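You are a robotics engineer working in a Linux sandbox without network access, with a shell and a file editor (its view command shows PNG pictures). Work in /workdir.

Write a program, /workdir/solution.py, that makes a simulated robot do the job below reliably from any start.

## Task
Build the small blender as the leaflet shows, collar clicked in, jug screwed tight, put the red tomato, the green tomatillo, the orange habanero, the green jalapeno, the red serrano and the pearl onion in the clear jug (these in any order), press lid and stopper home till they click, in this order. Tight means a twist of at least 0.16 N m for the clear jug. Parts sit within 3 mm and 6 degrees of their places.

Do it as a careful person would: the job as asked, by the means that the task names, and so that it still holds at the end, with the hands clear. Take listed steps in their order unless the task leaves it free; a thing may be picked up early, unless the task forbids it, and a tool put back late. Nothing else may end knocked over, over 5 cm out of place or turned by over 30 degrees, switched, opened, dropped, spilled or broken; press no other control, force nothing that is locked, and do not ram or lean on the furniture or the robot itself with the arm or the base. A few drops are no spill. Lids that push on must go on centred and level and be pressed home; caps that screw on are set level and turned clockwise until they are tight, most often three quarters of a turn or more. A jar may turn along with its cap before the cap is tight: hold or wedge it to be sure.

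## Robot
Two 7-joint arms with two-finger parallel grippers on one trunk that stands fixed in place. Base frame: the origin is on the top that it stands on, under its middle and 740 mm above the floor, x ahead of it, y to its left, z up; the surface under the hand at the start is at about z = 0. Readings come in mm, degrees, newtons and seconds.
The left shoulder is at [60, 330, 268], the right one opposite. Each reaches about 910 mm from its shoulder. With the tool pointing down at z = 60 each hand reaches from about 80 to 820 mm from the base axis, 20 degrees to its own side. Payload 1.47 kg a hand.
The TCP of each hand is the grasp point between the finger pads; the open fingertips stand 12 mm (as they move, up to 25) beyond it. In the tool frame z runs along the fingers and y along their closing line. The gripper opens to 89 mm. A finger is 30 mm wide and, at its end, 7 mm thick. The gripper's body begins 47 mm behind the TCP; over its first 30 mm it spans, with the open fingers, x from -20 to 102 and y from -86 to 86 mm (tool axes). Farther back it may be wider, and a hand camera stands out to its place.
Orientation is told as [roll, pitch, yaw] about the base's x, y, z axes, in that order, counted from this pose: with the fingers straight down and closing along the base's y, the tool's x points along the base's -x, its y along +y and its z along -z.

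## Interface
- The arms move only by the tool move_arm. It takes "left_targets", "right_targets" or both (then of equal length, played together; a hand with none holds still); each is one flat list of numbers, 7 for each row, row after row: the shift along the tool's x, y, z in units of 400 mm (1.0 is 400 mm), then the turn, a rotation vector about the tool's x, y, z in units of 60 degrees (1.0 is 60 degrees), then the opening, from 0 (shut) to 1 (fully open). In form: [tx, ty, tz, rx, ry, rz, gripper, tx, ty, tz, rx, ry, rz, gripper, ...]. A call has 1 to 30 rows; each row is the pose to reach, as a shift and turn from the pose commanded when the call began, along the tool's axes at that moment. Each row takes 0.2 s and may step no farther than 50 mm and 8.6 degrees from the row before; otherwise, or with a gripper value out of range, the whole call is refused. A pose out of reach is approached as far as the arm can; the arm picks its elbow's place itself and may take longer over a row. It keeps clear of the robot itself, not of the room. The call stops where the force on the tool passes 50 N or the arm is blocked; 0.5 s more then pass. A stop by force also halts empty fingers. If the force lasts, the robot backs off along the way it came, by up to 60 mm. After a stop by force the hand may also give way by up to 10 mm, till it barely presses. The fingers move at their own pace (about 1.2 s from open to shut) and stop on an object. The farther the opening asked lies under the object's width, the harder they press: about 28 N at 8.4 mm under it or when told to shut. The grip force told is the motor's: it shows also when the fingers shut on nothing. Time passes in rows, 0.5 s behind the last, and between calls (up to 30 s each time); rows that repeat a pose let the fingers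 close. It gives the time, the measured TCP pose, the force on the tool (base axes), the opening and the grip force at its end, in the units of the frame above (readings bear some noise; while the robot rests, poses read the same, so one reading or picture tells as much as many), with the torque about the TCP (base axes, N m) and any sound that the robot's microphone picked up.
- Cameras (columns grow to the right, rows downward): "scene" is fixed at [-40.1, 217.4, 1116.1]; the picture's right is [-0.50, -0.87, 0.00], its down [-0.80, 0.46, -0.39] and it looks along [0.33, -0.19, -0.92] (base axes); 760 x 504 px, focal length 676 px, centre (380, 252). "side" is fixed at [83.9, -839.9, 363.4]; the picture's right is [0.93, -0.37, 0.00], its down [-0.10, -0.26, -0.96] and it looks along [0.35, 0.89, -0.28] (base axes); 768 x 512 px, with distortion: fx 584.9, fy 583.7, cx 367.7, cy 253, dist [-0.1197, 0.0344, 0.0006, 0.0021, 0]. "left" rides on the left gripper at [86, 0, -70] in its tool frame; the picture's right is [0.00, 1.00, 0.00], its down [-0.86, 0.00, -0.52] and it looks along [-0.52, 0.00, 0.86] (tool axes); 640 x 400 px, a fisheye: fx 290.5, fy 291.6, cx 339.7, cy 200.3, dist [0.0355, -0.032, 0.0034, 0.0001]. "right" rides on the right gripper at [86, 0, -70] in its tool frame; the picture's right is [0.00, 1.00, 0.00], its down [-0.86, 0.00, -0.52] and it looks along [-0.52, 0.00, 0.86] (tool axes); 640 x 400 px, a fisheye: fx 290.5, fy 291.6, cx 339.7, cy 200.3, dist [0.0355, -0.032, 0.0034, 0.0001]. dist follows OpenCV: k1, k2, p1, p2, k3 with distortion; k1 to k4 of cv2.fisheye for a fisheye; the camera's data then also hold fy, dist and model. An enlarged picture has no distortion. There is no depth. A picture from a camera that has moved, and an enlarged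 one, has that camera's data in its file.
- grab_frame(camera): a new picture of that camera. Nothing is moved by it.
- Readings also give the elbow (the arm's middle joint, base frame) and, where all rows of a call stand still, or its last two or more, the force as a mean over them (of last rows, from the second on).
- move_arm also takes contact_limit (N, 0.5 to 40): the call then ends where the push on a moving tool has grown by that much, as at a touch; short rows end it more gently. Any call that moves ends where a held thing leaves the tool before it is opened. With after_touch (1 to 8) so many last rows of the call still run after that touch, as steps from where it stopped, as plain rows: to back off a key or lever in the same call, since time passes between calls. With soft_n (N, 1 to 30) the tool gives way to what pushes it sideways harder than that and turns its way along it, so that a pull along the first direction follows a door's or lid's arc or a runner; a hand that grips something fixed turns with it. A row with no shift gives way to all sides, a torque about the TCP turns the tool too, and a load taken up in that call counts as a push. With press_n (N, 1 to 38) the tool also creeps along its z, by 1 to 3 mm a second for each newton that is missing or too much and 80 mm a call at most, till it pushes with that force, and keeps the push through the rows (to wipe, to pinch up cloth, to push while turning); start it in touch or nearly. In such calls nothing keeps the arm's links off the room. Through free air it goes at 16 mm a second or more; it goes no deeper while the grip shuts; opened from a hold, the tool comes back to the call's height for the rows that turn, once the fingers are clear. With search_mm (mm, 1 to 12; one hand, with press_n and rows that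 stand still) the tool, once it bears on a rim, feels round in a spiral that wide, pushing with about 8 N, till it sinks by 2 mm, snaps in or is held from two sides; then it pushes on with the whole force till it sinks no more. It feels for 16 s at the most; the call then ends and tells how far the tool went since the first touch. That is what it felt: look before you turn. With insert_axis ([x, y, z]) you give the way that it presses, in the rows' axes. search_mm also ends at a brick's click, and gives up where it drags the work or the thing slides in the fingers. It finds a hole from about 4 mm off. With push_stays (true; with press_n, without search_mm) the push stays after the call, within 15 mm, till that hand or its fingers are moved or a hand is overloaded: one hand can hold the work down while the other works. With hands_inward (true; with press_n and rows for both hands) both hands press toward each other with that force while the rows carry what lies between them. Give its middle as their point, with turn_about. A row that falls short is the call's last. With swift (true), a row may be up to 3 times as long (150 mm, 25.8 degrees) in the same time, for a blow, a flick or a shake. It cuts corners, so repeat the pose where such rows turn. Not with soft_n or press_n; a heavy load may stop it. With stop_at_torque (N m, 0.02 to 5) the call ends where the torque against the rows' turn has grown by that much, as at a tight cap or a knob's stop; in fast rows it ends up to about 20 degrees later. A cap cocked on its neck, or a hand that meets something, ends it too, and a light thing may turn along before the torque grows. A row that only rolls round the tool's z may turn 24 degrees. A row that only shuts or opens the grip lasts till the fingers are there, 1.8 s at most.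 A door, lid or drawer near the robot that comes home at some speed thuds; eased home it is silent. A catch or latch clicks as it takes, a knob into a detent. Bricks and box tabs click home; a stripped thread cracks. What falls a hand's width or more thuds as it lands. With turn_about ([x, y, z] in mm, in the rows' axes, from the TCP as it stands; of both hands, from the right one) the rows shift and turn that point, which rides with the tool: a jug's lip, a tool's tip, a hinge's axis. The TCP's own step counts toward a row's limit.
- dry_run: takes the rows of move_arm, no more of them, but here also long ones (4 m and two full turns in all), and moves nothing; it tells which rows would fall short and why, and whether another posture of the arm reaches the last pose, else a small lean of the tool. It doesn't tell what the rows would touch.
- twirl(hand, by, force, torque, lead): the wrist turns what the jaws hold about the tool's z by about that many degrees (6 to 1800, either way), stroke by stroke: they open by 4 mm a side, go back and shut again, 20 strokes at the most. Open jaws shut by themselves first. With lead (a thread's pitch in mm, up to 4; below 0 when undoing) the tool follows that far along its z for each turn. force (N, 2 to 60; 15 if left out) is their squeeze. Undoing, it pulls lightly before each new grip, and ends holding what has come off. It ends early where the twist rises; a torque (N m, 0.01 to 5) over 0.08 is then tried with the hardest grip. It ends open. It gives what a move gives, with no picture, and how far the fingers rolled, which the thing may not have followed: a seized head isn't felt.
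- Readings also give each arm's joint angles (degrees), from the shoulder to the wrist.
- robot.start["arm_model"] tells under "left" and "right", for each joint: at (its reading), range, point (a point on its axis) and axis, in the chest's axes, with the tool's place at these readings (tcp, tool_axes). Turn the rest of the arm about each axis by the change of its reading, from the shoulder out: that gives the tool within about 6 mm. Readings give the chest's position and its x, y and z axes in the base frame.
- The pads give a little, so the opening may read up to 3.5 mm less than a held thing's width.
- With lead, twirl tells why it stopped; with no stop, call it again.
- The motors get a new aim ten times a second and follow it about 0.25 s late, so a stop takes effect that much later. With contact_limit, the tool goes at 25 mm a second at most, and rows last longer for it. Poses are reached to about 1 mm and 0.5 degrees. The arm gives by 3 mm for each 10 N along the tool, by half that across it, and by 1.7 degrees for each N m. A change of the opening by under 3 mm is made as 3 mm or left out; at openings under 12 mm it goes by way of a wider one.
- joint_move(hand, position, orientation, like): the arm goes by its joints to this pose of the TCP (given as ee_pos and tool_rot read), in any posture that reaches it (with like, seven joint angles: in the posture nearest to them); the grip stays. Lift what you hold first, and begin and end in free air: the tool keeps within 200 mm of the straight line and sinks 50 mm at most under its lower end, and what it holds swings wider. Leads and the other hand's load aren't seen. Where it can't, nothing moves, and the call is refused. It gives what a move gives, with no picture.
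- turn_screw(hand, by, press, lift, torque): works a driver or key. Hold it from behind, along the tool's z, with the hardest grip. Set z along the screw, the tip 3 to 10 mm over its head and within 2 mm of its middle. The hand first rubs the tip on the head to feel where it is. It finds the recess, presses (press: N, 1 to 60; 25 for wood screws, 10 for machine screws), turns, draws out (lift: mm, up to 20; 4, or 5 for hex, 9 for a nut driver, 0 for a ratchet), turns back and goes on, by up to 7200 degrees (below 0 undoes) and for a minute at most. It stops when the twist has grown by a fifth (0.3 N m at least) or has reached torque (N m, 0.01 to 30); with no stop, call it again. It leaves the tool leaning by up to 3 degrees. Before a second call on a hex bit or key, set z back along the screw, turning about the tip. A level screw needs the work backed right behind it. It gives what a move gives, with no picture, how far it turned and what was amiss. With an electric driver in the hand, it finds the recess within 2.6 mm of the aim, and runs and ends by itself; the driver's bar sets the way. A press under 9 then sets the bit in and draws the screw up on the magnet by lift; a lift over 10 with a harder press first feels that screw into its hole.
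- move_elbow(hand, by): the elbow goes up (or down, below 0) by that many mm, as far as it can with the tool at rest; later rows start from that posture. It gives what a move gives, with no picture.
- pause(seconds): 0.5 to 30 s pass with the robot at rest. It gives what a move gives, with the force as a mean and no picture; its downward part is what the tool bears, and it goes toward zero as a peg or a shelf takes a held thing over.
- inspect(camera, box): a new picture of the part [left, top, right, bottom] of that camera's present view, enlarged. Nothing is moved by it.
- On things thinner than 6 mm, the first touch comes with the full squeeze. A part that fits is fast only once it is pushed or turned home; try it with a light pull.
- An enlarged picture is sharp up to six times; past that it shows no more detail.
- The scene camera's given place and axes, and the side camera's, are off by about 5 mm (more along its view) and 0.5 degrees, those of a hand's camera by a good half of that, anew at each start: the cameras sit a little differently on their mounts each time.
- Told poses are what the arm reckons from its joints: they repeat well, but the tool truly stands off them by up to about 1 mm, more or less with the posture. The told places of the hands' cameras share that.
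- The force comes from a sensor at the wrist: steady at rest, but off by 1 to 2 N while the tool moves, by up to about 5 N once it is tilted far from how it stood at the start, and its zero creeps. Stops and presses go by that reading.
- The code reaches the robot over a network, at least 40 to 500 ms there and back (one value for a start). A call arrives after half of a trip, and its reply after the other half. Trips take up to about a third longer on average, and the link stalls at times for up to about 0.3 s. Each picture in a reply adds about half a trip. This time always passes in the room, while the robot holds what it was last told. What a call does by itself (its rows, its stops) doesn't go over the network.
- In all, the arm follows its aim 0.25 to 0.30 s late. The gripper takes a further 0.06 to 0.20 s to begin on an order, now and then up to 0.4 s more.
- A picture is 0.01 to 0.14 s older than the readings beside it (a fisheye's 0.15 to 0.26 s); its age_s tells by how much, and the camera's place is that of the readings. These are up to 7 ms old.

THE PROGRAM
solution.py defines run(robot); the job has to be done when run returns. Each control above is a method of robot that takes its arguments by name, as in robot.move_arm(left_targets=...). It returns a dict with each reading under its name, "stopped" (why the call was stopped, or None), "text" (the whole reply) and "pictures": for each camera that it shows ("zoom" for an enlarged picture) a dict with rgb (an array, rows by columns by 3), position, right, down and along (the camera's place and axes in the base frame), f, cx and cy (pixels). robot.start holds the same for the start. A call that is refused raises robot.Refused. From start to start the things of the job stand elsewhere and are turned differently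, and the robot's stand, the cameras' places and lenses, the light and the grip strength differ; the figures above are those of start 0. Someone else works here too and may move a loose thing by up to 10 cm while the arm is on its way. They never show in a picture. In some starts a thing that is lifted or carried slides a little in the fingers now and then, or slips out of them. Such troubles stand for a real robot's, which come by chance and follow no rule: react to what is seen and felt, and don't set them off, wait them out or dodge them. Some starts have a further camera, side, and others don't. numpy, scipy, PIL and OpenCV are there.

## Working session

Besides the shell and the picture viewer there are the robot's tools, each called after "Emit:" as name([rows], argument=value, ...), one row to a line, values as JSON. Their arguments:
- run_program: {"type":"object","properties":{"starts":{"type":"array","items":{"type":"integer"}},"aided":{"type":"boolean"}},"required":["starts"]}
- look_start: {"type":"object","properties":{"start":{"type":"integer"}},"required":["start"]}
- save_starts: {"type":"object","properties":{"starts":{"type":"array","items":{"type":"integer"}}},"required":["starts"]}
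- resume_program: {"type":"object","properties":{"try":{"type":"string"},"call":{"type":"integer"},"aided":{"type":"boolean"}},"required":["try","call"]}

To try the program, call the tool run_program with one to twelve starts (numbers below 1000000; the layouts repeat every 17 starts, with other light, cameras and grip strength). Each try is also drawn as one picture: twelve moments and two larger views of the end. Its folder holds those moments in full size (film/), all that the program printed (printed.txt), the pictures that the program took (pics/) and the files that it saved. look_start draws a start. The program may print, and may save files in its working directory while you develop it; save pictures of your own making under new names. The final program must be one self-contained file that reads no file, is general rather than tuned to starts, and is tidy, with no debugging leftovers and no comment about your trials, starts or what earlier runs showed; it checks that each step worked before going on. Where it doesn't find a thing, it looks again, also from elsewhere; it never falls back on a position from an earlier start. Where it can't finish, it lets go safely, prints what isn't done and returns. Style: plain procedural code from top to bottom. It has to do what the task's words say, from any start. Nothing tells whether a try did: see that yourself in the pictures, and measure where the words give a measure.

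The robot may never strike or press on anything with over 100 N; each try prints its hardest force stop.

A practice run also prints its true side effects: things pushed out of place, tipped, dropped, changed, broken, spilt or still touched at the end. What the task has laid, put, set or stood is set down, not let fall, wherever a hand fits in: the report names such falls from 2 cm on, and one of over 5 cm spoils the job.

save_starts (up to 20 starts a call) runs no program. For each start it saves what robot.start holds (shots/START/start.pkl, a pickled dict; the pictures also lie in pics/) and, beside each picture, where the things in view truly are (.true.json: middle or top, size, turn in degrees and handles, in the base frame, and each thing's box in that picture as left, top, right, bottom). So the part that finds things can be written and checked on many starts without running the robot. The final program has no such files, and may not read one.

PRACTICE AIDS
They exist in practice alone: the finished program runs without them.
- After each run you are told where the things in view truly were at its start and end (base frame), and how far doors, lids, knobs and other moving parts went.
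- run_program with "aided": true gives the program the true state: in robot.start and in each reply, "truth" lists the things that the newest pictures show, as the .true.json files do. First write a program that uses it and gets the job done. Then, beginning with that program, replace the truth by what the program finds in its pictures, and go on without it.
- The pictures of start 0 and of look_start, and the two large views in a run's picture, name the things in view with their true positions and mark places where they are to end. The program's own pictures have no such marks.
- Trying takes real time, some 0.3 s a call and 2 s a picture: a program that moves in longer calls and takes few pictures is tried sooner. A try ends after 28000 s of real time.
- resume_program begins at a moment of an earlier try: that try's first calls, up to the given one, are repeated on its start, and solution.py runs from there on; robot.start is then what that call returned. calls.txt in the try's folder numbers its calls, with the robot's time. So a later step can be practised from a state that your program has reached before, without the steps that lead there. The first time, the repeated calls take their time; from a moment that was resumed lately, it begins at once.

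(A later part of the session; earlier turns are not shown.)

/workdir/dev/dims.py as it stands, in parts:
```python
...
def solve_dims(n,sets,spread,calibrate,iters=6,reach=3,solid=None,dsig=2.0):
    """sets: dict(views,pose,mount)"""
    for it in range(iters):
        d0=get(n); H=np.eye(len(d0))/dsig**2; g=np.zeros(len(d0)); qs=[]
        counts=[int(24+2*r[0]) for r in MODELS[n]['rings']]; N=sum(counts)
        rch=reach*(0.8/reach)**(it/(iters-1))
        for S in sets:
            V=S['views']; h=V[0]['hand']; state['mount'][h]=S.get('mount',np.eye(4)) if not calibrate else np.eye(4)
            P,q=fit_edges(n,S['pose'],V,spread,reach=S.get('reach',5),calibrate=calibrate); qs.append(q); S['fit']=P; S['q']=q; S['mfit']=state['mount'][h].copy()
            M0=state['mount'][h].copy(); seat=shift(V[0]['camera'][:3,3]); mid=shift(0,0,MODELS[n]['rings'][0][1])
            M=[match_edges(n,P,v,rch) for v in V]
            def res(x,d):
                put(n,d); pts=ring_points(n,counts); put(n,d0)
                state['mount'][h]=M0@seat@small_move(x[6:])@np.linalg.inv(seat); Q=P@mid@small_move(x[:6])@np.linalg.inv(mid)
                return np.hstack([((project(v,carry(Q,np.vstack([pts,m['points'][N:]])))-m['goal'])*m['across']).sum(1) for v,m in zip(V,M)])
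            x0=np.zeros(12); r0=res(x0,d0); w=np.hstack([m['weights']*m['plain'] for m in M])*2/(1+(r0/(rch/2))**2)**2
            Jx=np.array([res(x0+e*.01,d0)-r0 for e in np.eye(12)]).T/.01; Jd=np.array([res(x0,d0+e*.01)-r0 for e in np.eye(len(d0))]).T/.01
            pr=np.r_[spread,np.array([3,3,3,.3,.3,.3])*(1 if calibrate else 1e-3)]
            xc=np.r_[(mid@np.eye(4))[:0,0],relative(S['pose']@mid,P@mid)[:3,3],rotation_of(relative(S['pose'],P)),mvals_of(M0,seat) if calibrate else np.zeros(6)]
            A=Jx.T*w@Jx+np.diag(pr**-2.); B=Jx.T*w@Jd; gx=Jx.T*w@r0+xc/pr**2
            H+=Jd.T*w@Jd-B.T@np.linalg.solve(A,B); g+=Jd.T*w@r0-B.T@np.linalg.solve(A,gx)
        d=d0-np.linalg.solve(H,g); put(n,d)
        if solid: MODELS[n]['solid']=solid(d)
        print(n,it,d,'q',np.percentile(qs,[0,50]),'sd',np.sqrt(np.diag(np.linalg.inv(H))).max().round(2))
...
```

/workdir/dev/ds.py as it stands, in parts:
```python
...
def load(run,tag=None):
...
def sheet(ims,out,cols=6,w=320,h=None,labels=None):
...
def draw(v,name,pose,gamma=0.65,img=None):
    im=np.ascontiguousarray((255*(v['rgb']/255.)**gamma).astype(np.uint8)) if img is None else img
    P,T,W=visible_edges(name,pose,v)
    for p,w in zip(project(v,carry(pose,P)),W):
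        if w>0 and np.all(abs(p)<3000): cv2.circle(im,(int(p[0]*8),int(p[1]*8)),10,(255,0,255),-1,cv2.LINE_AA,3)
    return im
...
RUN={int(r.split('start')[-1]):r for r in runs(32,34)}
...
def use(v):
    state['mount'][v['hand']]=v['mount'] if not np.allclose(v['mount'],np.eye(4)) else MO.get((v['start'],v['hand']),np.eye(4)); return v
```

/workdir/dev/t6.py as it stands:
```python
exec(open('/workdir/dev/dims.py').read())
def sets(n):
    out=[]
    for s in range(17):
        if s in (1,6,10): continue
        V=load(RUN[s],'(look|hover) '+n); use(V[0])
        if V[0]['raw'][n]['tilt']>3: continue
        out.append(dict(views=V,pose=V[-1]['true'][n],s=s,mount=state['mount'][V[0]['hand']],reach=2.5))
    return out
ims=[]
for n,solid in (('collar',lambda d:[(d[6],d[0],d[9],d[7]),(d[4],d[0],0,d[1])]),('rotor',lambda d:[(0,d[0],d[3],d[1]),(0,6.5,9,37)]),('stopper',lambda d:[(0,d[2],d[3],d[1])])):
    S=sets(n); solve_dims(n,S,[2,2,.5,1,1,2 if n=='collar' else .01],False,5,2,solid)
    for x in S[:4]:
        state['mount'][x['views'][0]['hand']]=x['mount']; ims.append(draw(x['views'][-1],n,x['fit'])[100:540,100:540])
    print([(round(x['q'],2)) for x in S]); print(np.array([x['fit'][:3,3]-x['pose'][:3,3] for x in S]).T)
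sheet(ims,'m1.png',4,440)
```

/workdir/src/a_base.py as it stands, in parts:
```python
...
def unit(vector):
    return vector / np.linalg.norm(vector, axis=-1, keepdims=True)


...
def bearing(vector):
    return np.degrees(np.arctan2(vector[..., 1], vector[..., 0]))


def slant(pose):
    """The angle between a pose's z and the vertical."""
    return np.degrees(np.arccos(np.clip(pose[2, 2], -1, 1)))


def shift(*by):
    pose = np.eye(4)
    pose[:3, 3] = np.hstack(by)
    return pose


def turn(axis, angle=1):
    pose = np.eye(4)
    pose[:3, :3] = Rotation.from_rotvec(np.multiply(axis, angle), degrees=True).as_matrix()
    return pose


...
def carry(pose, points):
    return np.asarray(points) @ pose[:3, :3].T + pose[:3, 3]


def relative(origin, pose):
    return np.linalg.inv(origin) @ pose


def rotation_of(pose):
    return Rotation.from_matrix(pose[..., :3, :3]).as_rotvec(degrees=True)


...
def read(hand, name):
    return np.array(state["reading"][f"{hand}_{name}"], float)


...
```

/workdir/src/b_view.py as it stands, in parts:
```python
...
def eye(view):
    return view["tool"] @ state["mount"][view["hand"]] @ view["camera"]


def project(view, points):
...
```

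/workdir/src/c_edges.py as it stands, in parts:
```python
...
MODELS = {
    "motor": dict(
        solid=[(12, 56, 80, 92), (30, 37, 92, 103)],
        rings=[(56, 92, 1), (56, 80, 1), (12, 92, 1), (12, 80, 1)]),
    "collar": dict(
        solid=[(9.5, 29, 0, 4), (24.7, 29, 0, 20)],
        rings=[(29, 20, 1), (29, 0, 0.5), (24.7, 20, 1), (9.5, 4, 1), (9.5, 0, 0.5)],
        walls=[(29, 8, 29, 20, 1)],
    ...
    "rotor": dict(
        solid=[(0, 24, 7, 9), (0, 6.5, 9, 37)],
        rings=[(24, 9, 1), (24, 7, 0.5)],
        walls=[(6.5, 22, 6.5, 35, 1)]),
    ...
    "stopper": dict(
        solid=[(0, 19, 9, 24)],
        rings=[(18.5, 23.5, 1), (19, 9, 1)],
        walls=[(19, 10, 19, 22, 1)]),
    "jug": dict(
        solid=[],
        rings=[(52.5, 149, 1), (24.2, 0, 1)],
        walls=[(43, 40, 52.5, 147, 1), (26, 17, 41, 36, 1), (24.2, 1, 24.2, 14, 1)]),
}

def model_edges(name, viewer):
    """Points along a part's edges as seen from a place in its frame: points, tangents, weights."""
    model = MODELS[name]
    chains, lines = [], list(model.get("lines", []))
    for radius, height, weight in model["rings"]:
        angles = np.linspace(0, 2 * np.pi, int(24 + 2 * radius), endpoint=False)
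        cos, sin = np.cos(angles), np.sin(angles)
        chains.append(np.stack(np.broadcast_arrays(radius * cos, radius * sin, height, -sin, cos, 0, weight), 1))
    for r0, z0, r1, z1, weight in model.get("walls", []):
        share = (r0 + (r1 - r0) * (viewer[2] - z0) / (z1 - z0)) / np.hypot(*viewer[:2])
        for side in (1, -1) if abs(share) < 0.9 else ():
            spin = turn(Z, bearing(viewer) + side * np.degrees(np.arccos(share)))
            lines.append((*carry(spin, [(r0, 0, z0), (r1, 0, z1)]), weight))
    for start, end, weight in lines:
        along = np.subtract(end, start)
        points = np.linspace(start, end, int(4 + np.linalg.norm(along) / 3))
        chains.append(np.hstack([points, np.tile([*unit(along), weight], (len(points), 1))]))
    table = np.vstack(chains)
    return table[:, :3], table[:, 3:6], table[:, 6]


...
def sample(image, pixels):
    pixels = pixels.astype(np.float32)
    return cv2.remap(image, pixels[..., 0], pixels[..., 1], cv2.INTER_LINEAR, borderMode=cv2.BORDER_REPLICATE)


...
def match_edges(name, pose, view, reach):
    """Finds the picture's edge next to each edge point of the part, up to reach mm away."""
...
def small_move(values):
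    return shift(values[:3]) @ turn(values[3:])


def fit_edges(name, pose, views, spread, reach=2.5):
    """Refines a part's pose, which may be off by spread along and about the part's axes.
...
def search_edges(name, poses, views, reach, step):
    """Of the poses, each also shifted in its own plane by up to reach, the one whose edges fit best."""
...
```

View /workdir/my/m1.png

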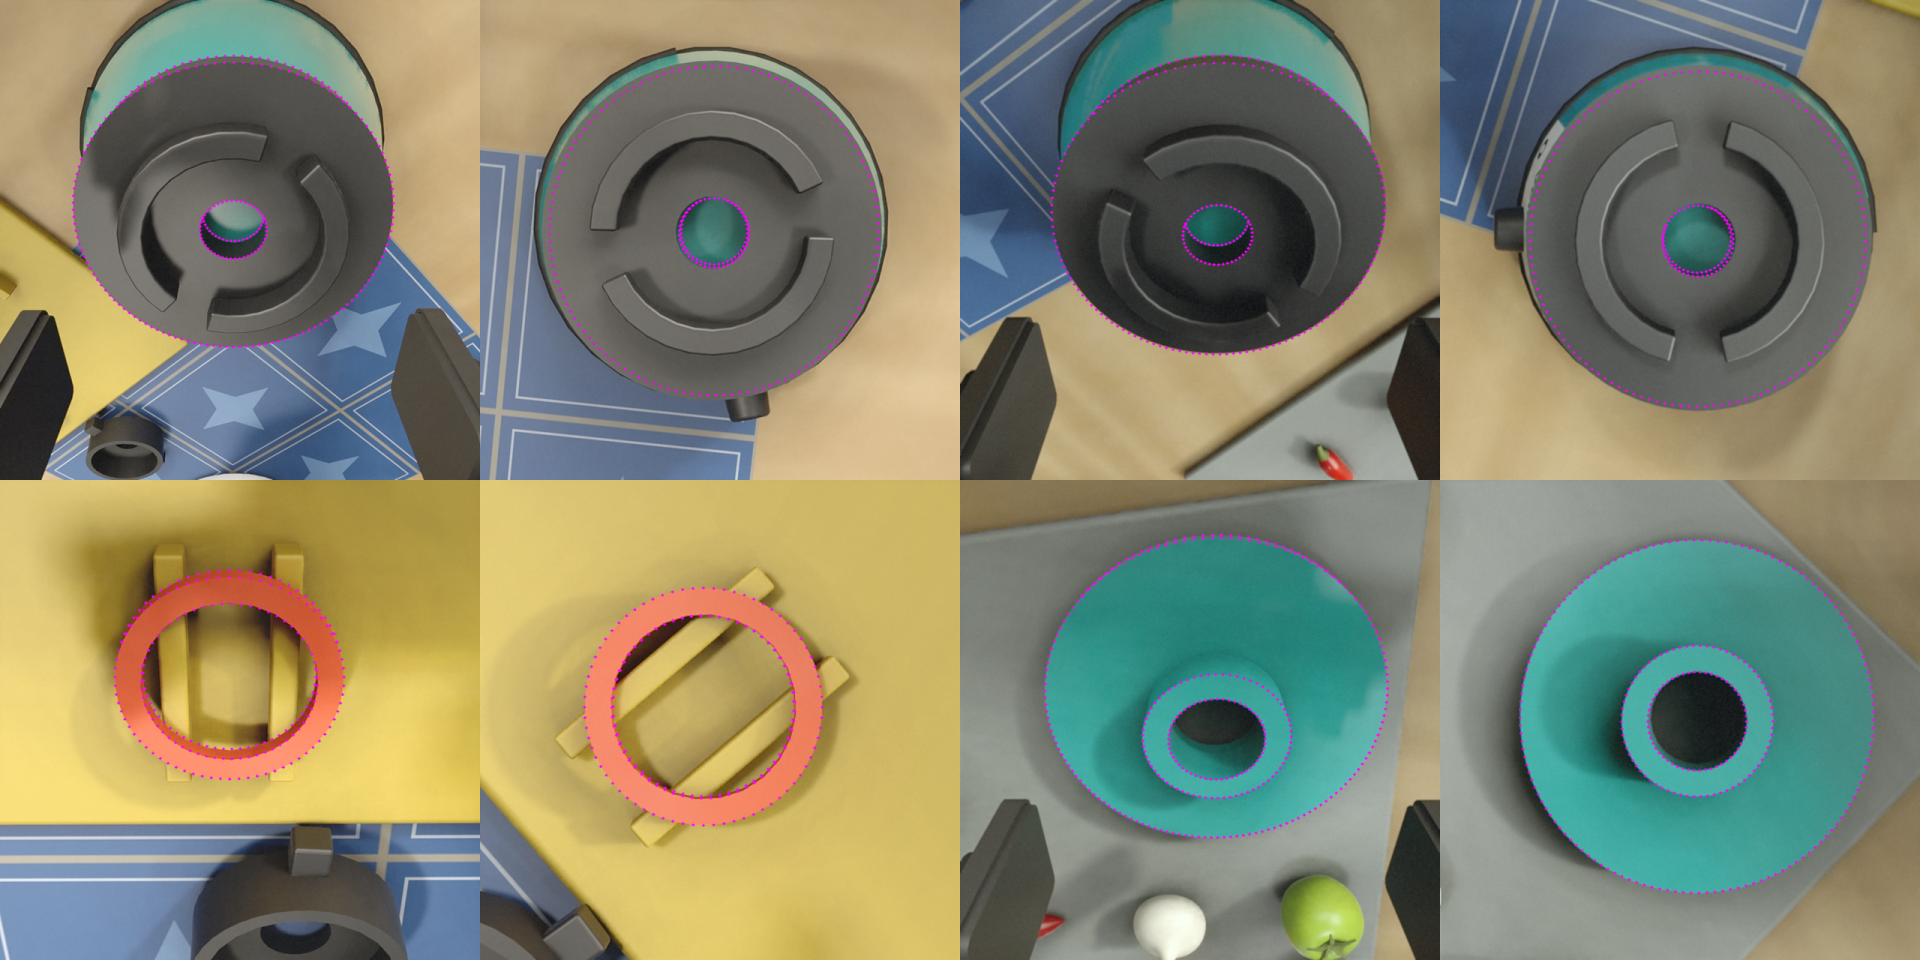

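```bash
cd /workdir && sed -i "s/,reach=S.get('reach',5),calibrate=calibrate)/,reach=S.get('reach',5))/" dev/dims.py && python3 dev/t6.py
```

```text
collar 0 [28.95 19.68 28.91 -0.36 24.89 19.78  9.75  3.63  9.64 -0.2 ] q [0.59 0.79] sd 0.31
collar 1 [28.94 19.64 28.94 -0.29 24.91 19.75  9.85  3.66  9.73 -0.27] q [0.59 0.85] sd 0.34
collar 2 [28.94 19.7  28.92 -0.26 24.92 19.81  9.88  3.74  9.76 -0.19] q [0.59 0.86] sd 0.32
collar 3 [28.94 19.81 28.92 -0.15 24.93 19.92  9.89  3.86  9.77 -0.07] q [0.58 0.86] sd 0.33
collar 4 [28.94 19.96 28.91  0.01 24.93 20.07  9.89  4.02  9.78  0.1 ] q [0.59 0.87] sd 0.34
[np.float64(0.59), np.float64(0.9), np.float64(0.88), np.float64(0.64), np.float64(0.86), np.float64(0.89), np.float64(0.8), np.float64(0.82), np.float64(0.9), np.float64(0.88)]
[[-0.25 -0.34  0.72  0.47  0.12 -0.04  0.32 -0.45  0.26  0.49]
 [ 0.5   0.18 -0.1  -0.3  -0.05 -0.13  0.67  0.5   0.23 -0.05]
 [ 0.14  0.15  0.6   0.5   0.87 -0.15  0.55 -0.13  0.64  0.9 ]]
rotor 0 [24.14 11.44 23.98 10.08] q [0.45 0.58] sd 0.4
rotor 1 [24.13 12.44 23.61 10.83] q [0.62 0.8 ] sd 1.01
rotor 2 [24.12 12.78 23.61 10.83] q [0.61 0.86] sd 2.0
rotor 3 [24.12 12.86 23.61 10.83] q [0.62 0.85] sd 2.0
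rotor 4 [24.12 12.89 23.61 10.83] q [0.62 0.85] sd 2.0
[np.float64(0.93), np.float64(0.62), np.float64(0.94), np.float64(0.93), np.float64(0.84), np.float64(0.7), np.float64(0.67), np.float64(0.73), np.float64(0.83), np.float64(0.87), np.float64(0.85), np.float64(0.77), np.float64(0.91), np.float64(0.91)]
[[-0.92  0.05 -0.44  0.33  0.46  0.9   1.66 -0.31  0.8  -0.03  0.66  1.2   0.32 -0.62]
 [-0.16  0.36  0.32 -0.38  0.11 -0.1   0.12 -0.46  0.45  0.33 -0.05  0.55  0.3   0.18]
 [ 0.01  0.1  -0.01 -0.18  0.06  0.18  0.02  0.17 -0.24 -0.35 -0.02  0.1   0.15  0.22]]
stopper 0 [18.25 22.42 18.91  9.02] q [0.52 0.82] sd 1.69
stopper 1 [18.41 22.41 18.9   9.17] q [0.48 0.7 ] sd 0.26
stopper 2 [18.5  22.36 18.9   9.32] q [0.55 0.75] sd 0.27
stopper 3 [18.54 22.32 18.91  9.39] q [0.53 0.77] sd 0.27
stopper 4 [18.56 22.31 18.91  9.45] q [0.59 0.78] sd 0.28
[np.float64(0.86), np.float64(0.81), np.float64(0.78), np.float64(0.82), np.float64(0.67), np.float64(0.86), np.float64(0.77), np.float64(0.77), np.float64(0.83), np.float64(0.79), np.float64(0.6), np.float64(0.63), np.float64(0.59), np.float64(0.75)]
[[ 0.93  0.33 -0.47  0.41  0.39 -0.54 -0.15  0.05 -0.39  0.23 -1.3  -0.68 -0.23  0.38]
 [ 0.62  0.11  1.27 -0.11  0.27  0.12  0.54  1.2   0.28  0.47 -0.37 -0.85 -0.69  1.33]
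 [-0.05 -0.1  -0.18  0.19  0.22  0.05  0.09 -0.24  0.03  0.1  -0.02  0.1  -0.16  0.04]]
```

```bash
cd /workdir && python3 - <<'E'
s=open('src/c_edges.py').read()
s=s.replace('''solid=[(9.5, 29, 0, 4), (24.7, 29, 0, 20)],
        rings=[(29, 20, 1), (29, 0, 0.5), (24.7, 20, 1), (9.5, 4, 1), (9.5, 0, 0.5)],''','''solid=[(9.9, 29, 0, 4), (25, 29, 0, 20)],
        rings=[(29, 20, 1), (29, 0, 0.5), (25, 20, 1), (9.9, 4, 1), (9.9, 0, 0.5)],''')
s=s.replace('''solid=[(0, 24, 7, 9), (0, 6.5, 9, 37)],
        rings=[(24, 9, 1), (24, 7, 0.5)],''','''solid=[(0, 24, 10, 13), (0, 6.5, 13, 37)],
        rings=[(24.1, 13, 1), (24.1, 10, 0.3)],''')
s=s.replace('''solid=[(0, 19, 9, 24)],
        rings=[(18.5, 23.5, 1), (19, 9, 1)],
        walls=[(19, 10, 19, 22, 1)]),''','''solid=[(0, 18.6, 9.4, 22.3)],
        rings=[(18.6, 22.3, 1), (18.9, 9.4, 1)],
        walls=[(19, 11, 19, 21, 1)]),''')
open('src/c_edges.py','w').write(s)
E
cat > dev/t7.py <<'E'
exec(open('/workdir/dev/ds.py').read())
ims=[];lab=[]
for n,ss in (('collar',(0,2,5,14)),('rotor',(2,6,8,9)),('stopper',(5,12,13,15))):
    for s in ss:
        V=load(RUN[s],'(look|hover) '+n); use(V[0]); P=V[-1]['true'][n]
        tl=[np.eye(4)]+[turn(carry(turn(Z,a),X),t) for t in ((7,) if n=='collar' else (30,) if n=='rotor' else ()) for a in range(0,360,30)]
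        m=shift(0,0,12)
        P=search_edges(n,[P@m@T@np.linalg.inv(m) for T in tl],V,6,1)
        P,q=fit_edges(n,P,V,[2,2,3,5,5,2 if n=='collar' else .01]); ims.append(draw(V[-1],n,P)[70:570,70:570]); lab.append(f'{s} q{q:.2f} tilt {slant(P):.1f}/{V[-1]["raw"][n]["tilt"]}')
sheet(ims,'m1.png',4,400,labels=lab)
E
python3 dev/t7.py
```

```text
(no output)
```

View /workdir/my/m1.png

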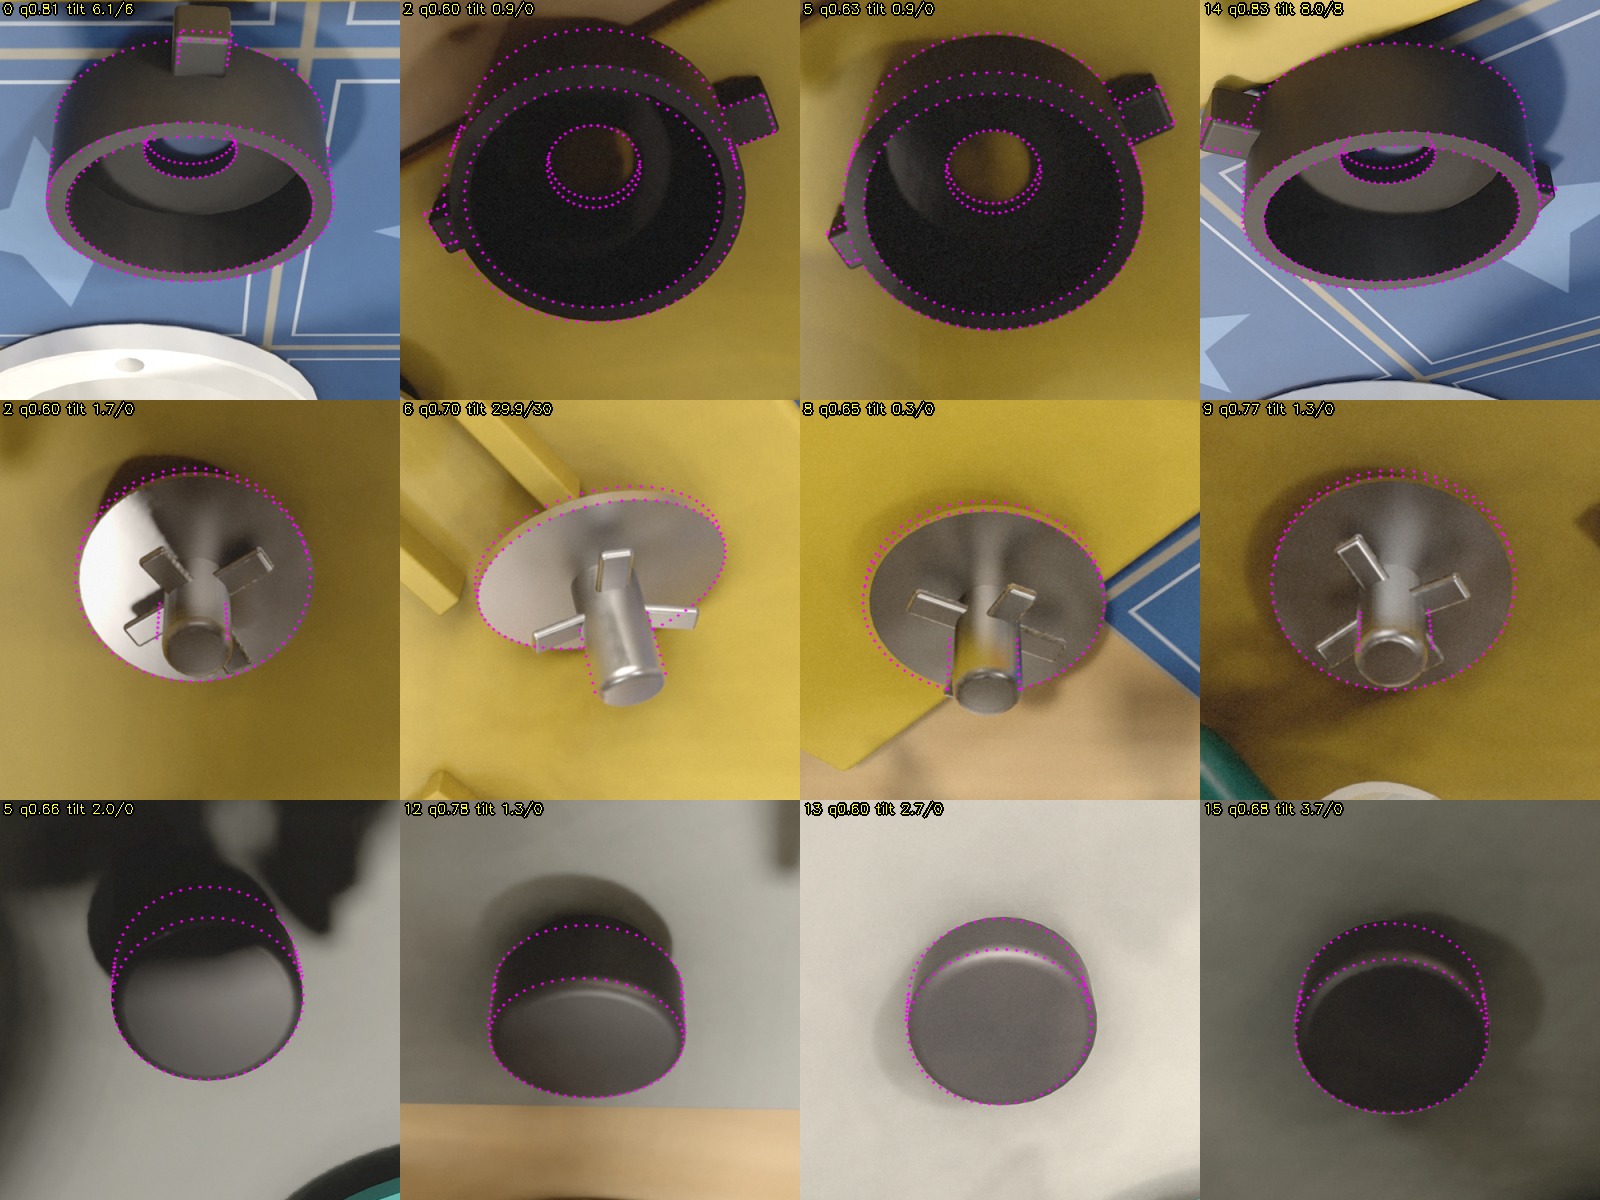

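```bash
cd /workdir && sed -i 's/solid=\[(0, 24, 10, 13), (0, 6.5, 13, 37)\]/solid=[(0, 24, 11, 13), (0, 6.5, 13, 37)]/; s/(24.1, 10, 0.3)/(24.1, 11, 0.3)/' src/c_edges.py && cat > dev/t8.py <<'E'
exec(open('/workdir/dev/ds.py').read())
ims=[];lab=[]
for s in (0,8,13):
    V=load(RUN[s],'(look|hover) jug'); use(V[0]); P=V[-1]['true']['jug']; v=V[-1]
    P1,q=fit_edges('jug',P,[v],[2,2,2,2,2,.01],reach=4); print(s,q,relative(P,P1)[:3,3],rotation_of(relative(P,P1)),P1[:3,3],slant(P1))
    e=relative(P1,eye(v))[:3,3]
    for ang in (bearing(e)+90,0):
        zz,xx=np.meshgrid(np.arange(-10,160,.25),np.arange(-65,110,.25))
        pts=carry(P1@turn(Z,ang),np.stack([xx,0*xx,zz],-1)); im=sample(v['rgb'],project(v,pts)); im=np.ascontiguousarray((255*(im/255.)**.7).astype(np.uint8))
        for z in range(0,160,10):
            for x in range(-60,110,10): cv2.circle(im,(int((z+10)*4),int((x+65)*4)),2 if z%50==0 and x%50==0 else 1,(255,0,255),-1)
        ims.append(im); lab.append(s)
sheet(ims[0::2]+ims[1:2],'m1.png',2,700)
E
python3 dev/t8.py
```

```text
0 0.5066268517790983 [-1.08  1.12  0.23] [-0.63  0.68 -0.  ] [359.43 508.63  48.51] 84.71281428714046
8 0.544041167292169 [-1.52  2.34  0.02] [-0.12 -0.08 -0.  ] [448.31  75.54  49.78] 84.85733965202147
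13 0.6823285928134013 [-0.64  1.52  0.89] [-0.69  0.4  -0.  ] [434.   349.44  48.74] 84.54655582864001
```

View /workdir/my/m1.png

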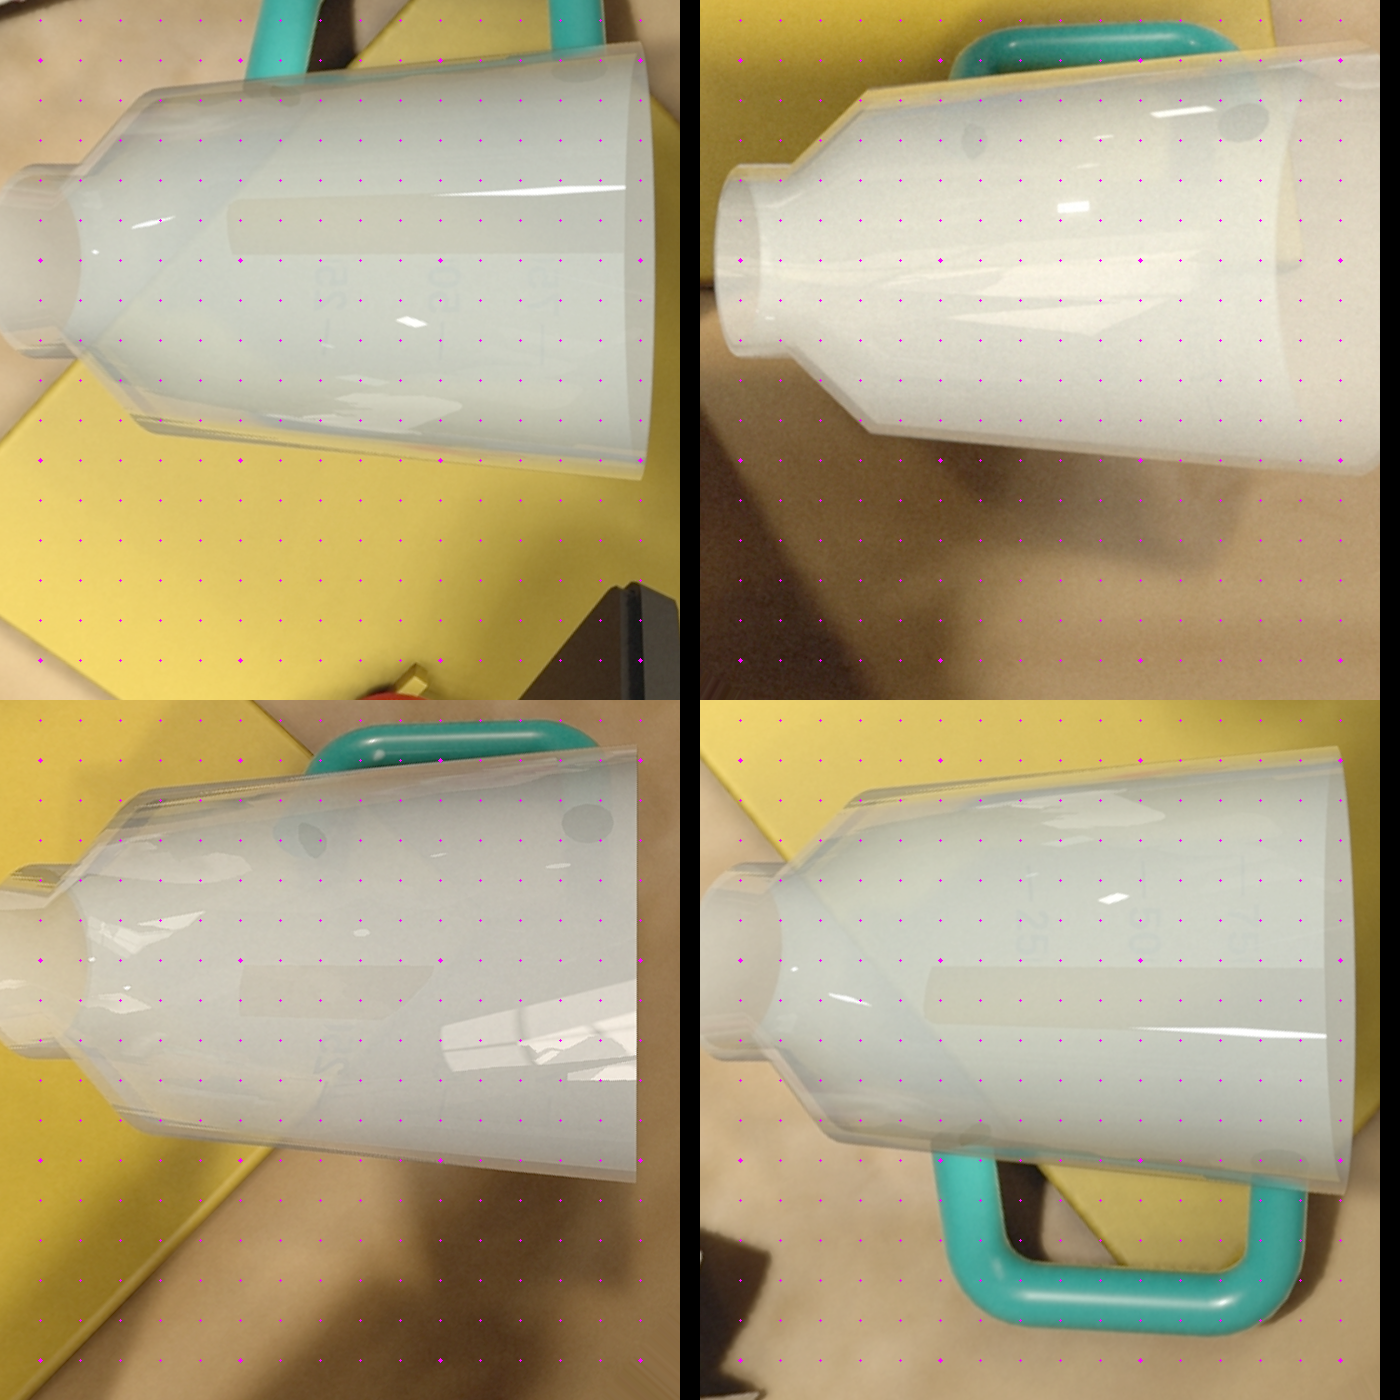

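```bash
cd /workdir && python3 - <<'E'
s=open('src/c_edges.py').read()
s=s.replace('''    for start, end, weight in lines:
''','''    for start, end, radius, weight in model.get("tubes", []):
        aside = radius * unit(np.cross(np.subtract(end, start), viewer - start))
        lines += [(start + side * aside, end + side * aside, weight) for side in (1, -1)]
    for start, end, weight in lines:
''')
s=s.replace('''        solid=[],
        rings=[(52.5, 149, 1), (24.2, 0, 1)],
        walls=[(43, 40, 52.5, 147, 1), (26, 17, 41, 36, 1), (24.2, 1, 24.2, 14, 1)]),''','''        solid=[],
        rings=[(52.5, 149, 1), (24, 0, 1)],
        walls=[(42.3, 33, 52.3, 147, 1), (26, 14, 40, 29, 1), (24, 1, 24, 11, 1)],
        tubes=[((60, 0, 56), (78, 0, 59), 7, 1), ((91, 0, 75), (92, 0, 118), 8, 1), ((64, 0, 134), (78, 0, 134), 7, 1)]),''')
open('src/c_edges.py','w').write(s)
E
cat > dev/dims2.py <<'E'
exec(open('/workdir/dev/ds.py').read())
def solve(n,build,d,sets,spread,iters=6,reach=3,dsig=2.0):
    d=np.array(d,float)
    for it in range(iters):
        build(d); H=np.eye(len(d))/dsig**2; g=np.zeros(len(d)); qs=[]; rch=reach*(1/reach)**(it/(iters-1))
        for S in sets:
            V=S['views']; use(V[0]); P,q=fit_edges(n,S.get('fit',S['pose']),V,spread,reach=rch+1); S['fit']=P; S['q']=q; qs.append(q)
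            M=[match_edges(n,P,v,rch) for v in V]; eyes=[relative(P,eye(v))[:3,3] for v in V]
            def res(x,dd):
                build(dd); pts=[model_edges(n,e)[0] for e in eyes]; build(d)
                if any(len(p)!=len(m['points']) for p,m in zip(pts,M)): return None
                return np.hstack([((project(v,carry(P@small_move(x),p))-m['goal'])*m['across']).sum(1) for v,m,p in zip(V,M,pts)])
            x0=np.zeros(6); r0=res(x0,d); w=np.hstack([m['weights']*m['plain'] for m in M])*2/(1+(r0/(rch/2))**2)**2
            Jx=np.array([res(e*.01,d)-r0 for e in np.eye(6)]).T/.01; Jd=[]
            for e in np.eye(len(d)):
                r=res(x0,d+e*.003); Jd.append((r-r0)/.003 if r is not None else (r0-res(x0,d-e*.003))/.003)
            Jd=np.array(Jd).T; pr=np.array(spread,float); D=relative(S['pose'],P); xc=np.r_[D[:3,3],rotation_of(D)]
            A=Jx.T*w@Jx+np.diag(pr**-2.); B=Jx.T*w@Jd; gx=Jx.T*w@r0+xc/pr**2
            H+=Jd.T*w@Jd-B.T@np.linalg.solve(A,B); g+=Jd.T*w@r0-B.T@np.linalg.solve(A,gx)
        d=d-np.linalg.solve(H,g); build(d); print(it,d,np.percentile(qs,[0,50]))
    return d
E
cat > dev/t9.py <<'E'
exec(open('/workdir/dev/dims2.py').read())
def build(d):
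    MODELS['jug'].update(rings=[(d[0],d[1],1),(d[2],0,1)],walls=[(d[3],33,d[4],147,1),(d[5],14,d[6],29,1),(d[2],1,d[2],11,1)],
      tubes=[((60,0,d[7]),(78,0,d[8]),d[9],1),((d[10],0,75),(d[11],0,118),d[12],1),((64,0,d[13]),(78,0,d[14]),d[9],1)])
S=[]
for s in range(17):
    if s in (1,6,10,9): continue
    V=load(RUN[s],'(look|hover) jug'); S.append(dict(views=V[-1:],pose=V[-1]['true']['jug']@shift(-1,1.6,0),s=s))
solve('jug',build,[52.5,149,24,42.3,52.3,26,40,56,59,7,88,89,8,134,134],S,[1.5,1.5,1.5,1,1,6],7,4)
ims=[]
for x in S:
    P=x['fit']; print(x['s'],round(x['q'],2),'z foot/mid',P[2,3].round(1),carry(P,[0,0,75])[2].round(1),'tilt',slant(P).round(1),'handle dip',np.degrees(np.arcsin(P[2,0])).round(1),relative(x['pose'],P)[:3,3])
    ims.append(draw(use(x['views'][0]),'jug',P))
sheet(ims[:8],'m1.png',4,400)
E
python3 dev/t9.py
```

```text
0 [ 52.87 149.8   24.    42.66  52.87  24.87  38.68  56.3   59.29   7.07  87.95  89.66   7.71 134.83 134.49] [0.41 0.54]
1 [ 52.94 149.76  23.97  42.68  53.13  24.46  38.32  56.34  59.3    7.14  87.77  89.86   7.46 134.99 134.27] [0.47 0.58]
2 [ 53.01 149.64  23.97  42.7   53.3   24.38  38.34  56.27  59.2    7.16  87.69  89.86   7.32 134.91 134.05] [0.5  0.62]
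3 [ 53.1  149.53  24.01  42.72  53.36  24.41  38.4   56.19  59.11   7.17  87.64  89.75   7.24 134.8  133.92] [0.5  0.65]
4 [ 53.17 149.43  24.04  42.74  53.39  24.48  38.48  56.1   59.04   7.18  87.48  89.64   7.19 134.71 133.8 ] [0.52 0.65]
5 [ 53.24 149.33  24.08  42.76  53.41  24.56  38.53  56.03  58.98   7.17  87.38  89.55   7.17 134.62 133.69] [0.52 0.65]
6 [ 53.29 149.26  24.12  42.77  53.42  24.63  38.57  55.98  58.94   7.17  87.29  89.46   7.16 134.55 133.59] [0.52 0.63]
0 0.67 z foot/mid 48.1 55.1 tilt 84.6 handle dip -28.9 [-0.13 -0.93 -0.1 ]
2 0.63 z foot/mid 49.9 56.2 tilt 85.2 handle dip -26.5 [-0.24  2.03  1.5 ]
3 0.58 z foot/mid 48.3 54.9 tilt 85.0 handle dip -26.6 [ 1.83  0.21 -0.05]
4 0.58 z foot/mid 48.0 55.0 tilt 84.6 handle dip -27.1 [ 1.49 -0.32  0.27]
5 0.52 z foot/mid 58.9 57.0 tilt 91.4 handle dip -25.0 [ 4.7   1.88 -2.08]
7 0.67 z foot/mid 48.8 56.2 tilt 84.3 handle dip -26.4 [0.12 0.91 1.41]
8 0.61 z foot/mid 48.2 55.5 tilt 84.4 handle dip -27.1 [ 0.27 -0.64 -0.17]
11 0.71 z foot/mid 48.7 55.8 tilt 84.6 handle dip -34.1 [ 0.68  1.38 -1.11]
12 0.61 z foot/mid 50.1 54.8 tilt 86.5 handle dip -33.4 [-0.05  3.21  0.06]
13 0.69 z foot/mid 48.2 55.3 tilt 84.6 handle dip -26.6 [ 0.25 -0.67  0.57]
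14 0.65 z foot/mid 48.2 55.0 tilt 84.8 handle dip -27.0 [-0.2  -0.83 -0.32]
15 0.63 z foot/mid 48.6 56.0 tilt 84.4 handle dip -25.2 [ 0.19 -1.27 -0.67]
16 0.66 z foot/mid 47.4 54.4 tilt 84.7 handle dip -27.6 [ 0.31 -1.53  0.24]
```

View /workdir/my/m1.png

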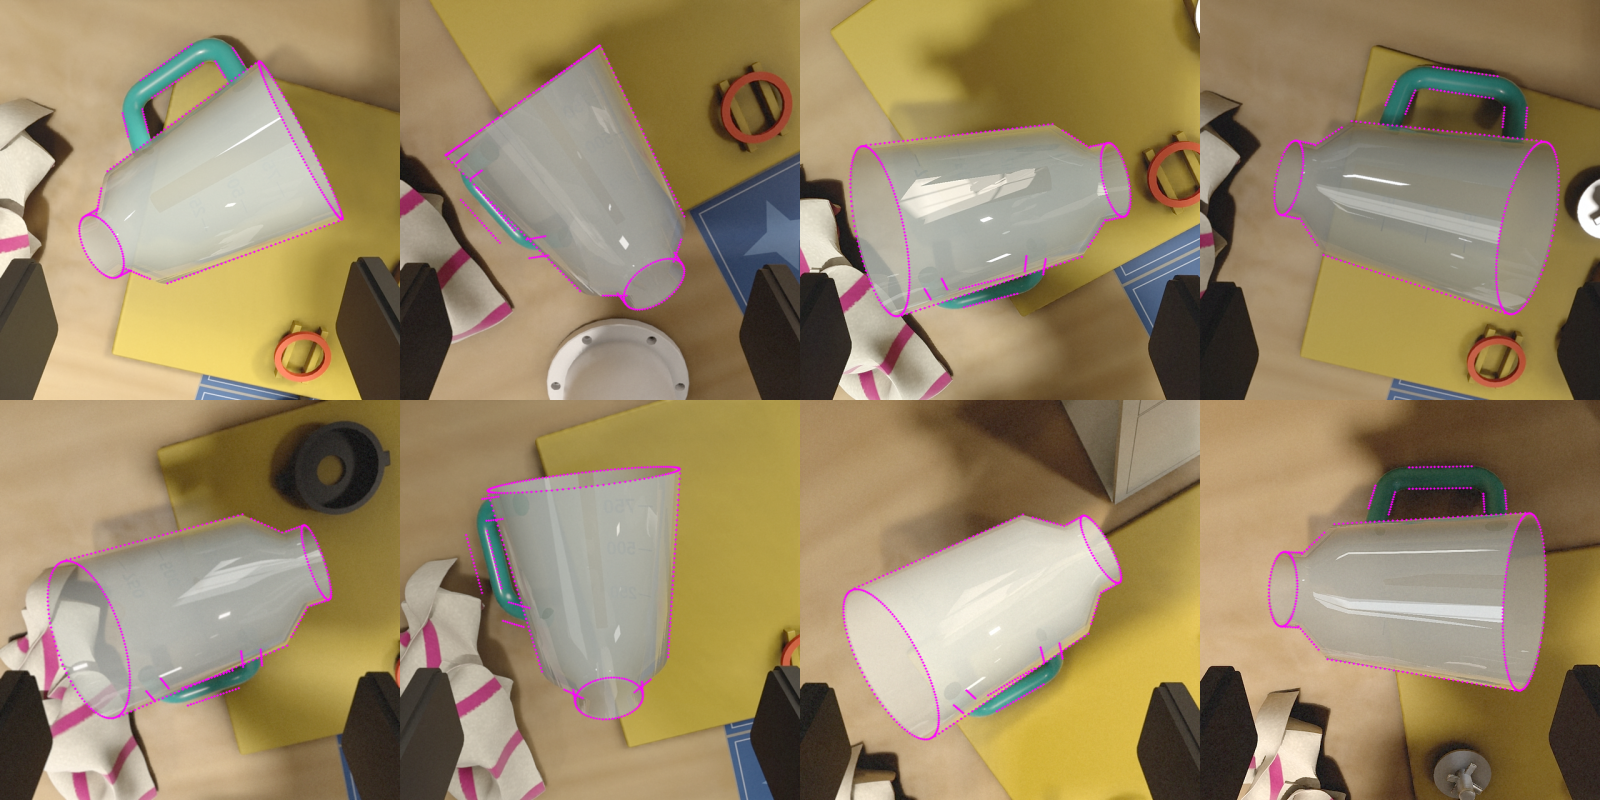

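```bash
cd /workdir && python3 - <<'E'
s=open('src/c_edges.py').read()
s=s.replace('''        rings=[(52.5, 149, 1), (24, 0, 1)],
        walls=[(42.3, 33, 52.3, 147, 1), (26, 14, 40, 29, 1), (24, 1, 24, 11, 1)],
        tubes=[((60, 0, 56), (78, 0, 59), 7, 1), ((91, 0, 75), (92, 0, 118), 8, 1), ((64, 0, 134), (78, 0, 134), 7, 1)]),''','''        rings=[(53.3, 149.3, 1), (24.1, 0, 1)],
        walls=[(42.8, 33, 53.2, 147, 1), (24.6, 14, 38.6, 29, 1), (24.1, 1, 24.1, 11, 1)],
        tubes=[((60, 0, 56), (78, 0, 59), 7.2, 1), ((87, 0, 75), (89, 0, 118), 7.2, 1),
               ((64, 0, 134), (78, 0, 134), 7.2, 1)]),''')
open('src/c_edges.py','w').write(s)
E
cat > dev/t10.py <<'E'
exec(open('/workdir/dev/ds.py').read())
import collections
ring=lambda r,z,n=12:np.array([(r*np.cos(a),r*np.sin(a),z) for a in np.linspace(0,6.28,n,endpoint=False)])
PT={'motor':ring(46,92),'collar':ring(20,15),'rotor':ring(18,13),'gasket':ring(21.3,3),'lid':ring(45,13),'stopper':ring(8,24),'tomato':ring(12,24),'tomatillo':ring(11,21),'onion':ring(8,22),'habanero':ring(7,20),'jalapeno':np.array([(x,0,14) for x in range(-8,9,2)]),'serrano':np.array([(x,0,11) for x in range(-8,9,2)]),'jug':np.array([(0,0,z) for z in range(50,130,8)])}
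D=collections.defaultdict(list)
for s in range(17):
    for v in load(RUN[s],'survey'):
        use(v); rgb=v['rgb'].astype(np.float32)
        def col(P):
            px=project(v,P)
            if px[:,1].max()>235 or px[:,1].min()<8 or px[:,0].min()<90 or px[:,0].max()>590: return None
            return np.median(sample(rgb,px[None])[0],0)
        g=np.stack(np.meshgrid(np.arange(150,500,10),np.arange(-600,500,10),[0]),-1).reshape(-1,3); px=project(v,g); ok=(px[:,1]<235)&(px[:,1]>8)&(px[:,0]>90)&(px[:,0]<590)
        c=sample(rgb,px[ok][None])[0]; hsv=cv2.cvtColor(c[None]/255,cv2.COLOR_RGB2HSV)[0]; wood=np.median(c[(hsv[:,0]>20)&(hsv[:,0]<42)&(hsv[:,1]>.25)&(hsv[:,1]<.7)],0)
        white=np.median(rgb[385:398,250:430].reshape(-1,3),0)
        D['wood'].append((wood,wood)); D['white'].append((white,wood))
        for n,P in PT.items():
            if n in v['true']:
                c=col(carry(v['true'][n],P))
                if c is not None: D[n].append((c,wood))
        for n,k,P in (('yellow','gasket',ring(34,-8)),('grey','onion',ring(33,0)),('handle','jug',np.array([(88,0,z) for z in range(75,120,5)])@turn(Z,-6)[:3,:3].T)):
            c=col(carry(v['true'][k],P))
            if c is not None: D[n].append((c,wood))
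for n,L in D.items():
    c=np.array([l[0] for l in L]); w=np.array([l[1] for l in L]); hsv=cv2.cvtColor(c[None]/255,cv2.COLOR_RGB2HSV)[0]
    c2=(c/w*[150,112,70]).astype(np.float32); h2=cv2.cvtColor(c2[None]/255,cv2.COLOR_RGB2HSV)[0]
    P=lambda a,f=1:np.round(np.percentile(a,[0,10,50,90,100])*f).astype(int)
    print(f'{n:10s}{len(L):3d} hue',P((hsv[:,0]+40)%360-40),'sat',P(hsv[:,1],100),'V',P(hsv[:,2],255),'| wb hue',P((h2[:,0]+40)%360-40),'sat',P(h2[:,1],100),'V',P(h2[:,2],255))
E
python3 dev/t10.py
```

```text
wood       68 hue [32 33 34 36 39] sat [38 42 50 55 59] V [ 85 106 144 176 190] | wb hue [31 31 31 31 31] sat [53 53 53 53 53] V [150 150 150 150 150]
white      68 hue [ 0 27 32 41 78] sat [ 0  6 24 48 55] V [ 36  56 115 234 255] | wb hue [ -1  13  28  32 266] sat [ 3  8 34 53 59] V [ 35  63 130 246 347]
rotor      47 hue [ 24  29  37 154 221] sat [ 0  2 10 38 46] V [ 17  59 163 249 255] | wb hue [-17  15  30  37 293] sat [ 4  7 20 41 47] V [ 29  67 168 271 431]
lid        27 hue [140 151 169 174 174] sat [11 16 44 68 79] V [102 114 153 203 254] | wb hue [ 74 104 168 177 193] sat [ 9 14 38 67 77] V [103 128 153 200 281]
stopper    33 hue [-29  20  33  72 295] sat [ 1  6 11 21 23] V [ 23  37  63 104 125] | wb hue [-15   7  27  33  39] sat [ 5  9 19 26 30] V [ 34  40  64 100 111]
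tomatillo  31 hue [68 71 73 76 78] sat [60 62 69 75 77] V [ 80  97 126 169 210] | wb hue [64 66 70 73 76] sat [61 64 68 76 78] V [ 80 103 139 175 201]
onion      30 hue [36 38 41 52 61] sat [ 8 13 17 20 22] V [127 162 198 253 254] | wb hue [ 7 26 34 37 42] sat [ 6 13 21 31 35] V [138 180 217 248 303]
habanero   24 hue [24 26 29 34 36] sat [73 78 84 88 90] V [ 91 132 184 240 254] | wb hue [23 25 28 31 34] sat [79 80 85 89 90] V [110 158 207 241 272]
jalapeno   28 hue [ 95 100 102 106 110] sat [30 33 53 77 81] V [ 53  88 111 154 176] | wb hue [ 83  86  99 104 106] sat [32 39 52 76 81] V [ 73  94 117 143 187]
serrano    30 hue [2 3 4 4 7] sat [42 58 78 91 94] V [ 92 125 166 215 247] | wb hue [ 2  3  3  6 10] sat [52 62 81 90 94] V [ 89 135 173 216 295]
jug        33 hue [ 40  43  54  77 178] sat [ 3  5 10 16 20] V [ 94 112 162 210 231] | wb hue [24 33 38 40 46] sat [ 4 10 17 26 30] V [101 129 163 209 250]
grey       26 hue [39 40 45 59 92] sat [ 5  9 12 16 17] V [ 60  97 118 170 175] | wb hue [-23  26  35  40  43] sat [ 3  8 17 25 28] V [ 84 105 134 167 177]
handle     41 hue [ 47  87 159 170 173] sat [ 6 19 49 59 70] V [ 25  60 101 146 176] | wb hue [ 40  76 146 166 173] sat [ 3 22 46 58 69] V [ 45  59 101 138 170]
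tomato     22 hue [ 5  6 12 17 18] sat [70 76 81 89 90] V [ 66  89 159 218 228] | wb hue [ 5  6 12 16 17] sat [73 79 82 89 90] V [ 76 105 173 210 218]
motor      39 hue [17 22 30 48 82] sat [ 2  6 14 21 27] V [18 40 60 86 92] | wb hue [-12   5  26  33  34] sat [ 5 12 21 27 30] V [17 46 61 81 97]
collar     35 hue [ 18  23  32  39 267] sat [ 4  8 19 29 43] V [ 7 15 28 47 73] | wb hue [-17  17  28  41 308] sat [ 1 12 23 33 49] V [13 17 30 51 70]
gasket     27 hue [10 14 17 23 25] sat [66 74 80 90 92] V [ 80  98 134 179 198] | wb hue [ 9 13 16 21 23] sat [69 77 81 89 92] V [ 75 108 154 197 226]
yellow     25 hue [36 38 41 45 46] sat [59 62 71 84 84] V [ 78  98 133 169 201] | wb hue [32 36 39 40 42] sat [63 67 74 83 86] V [ 92 109 155 200 223]
```

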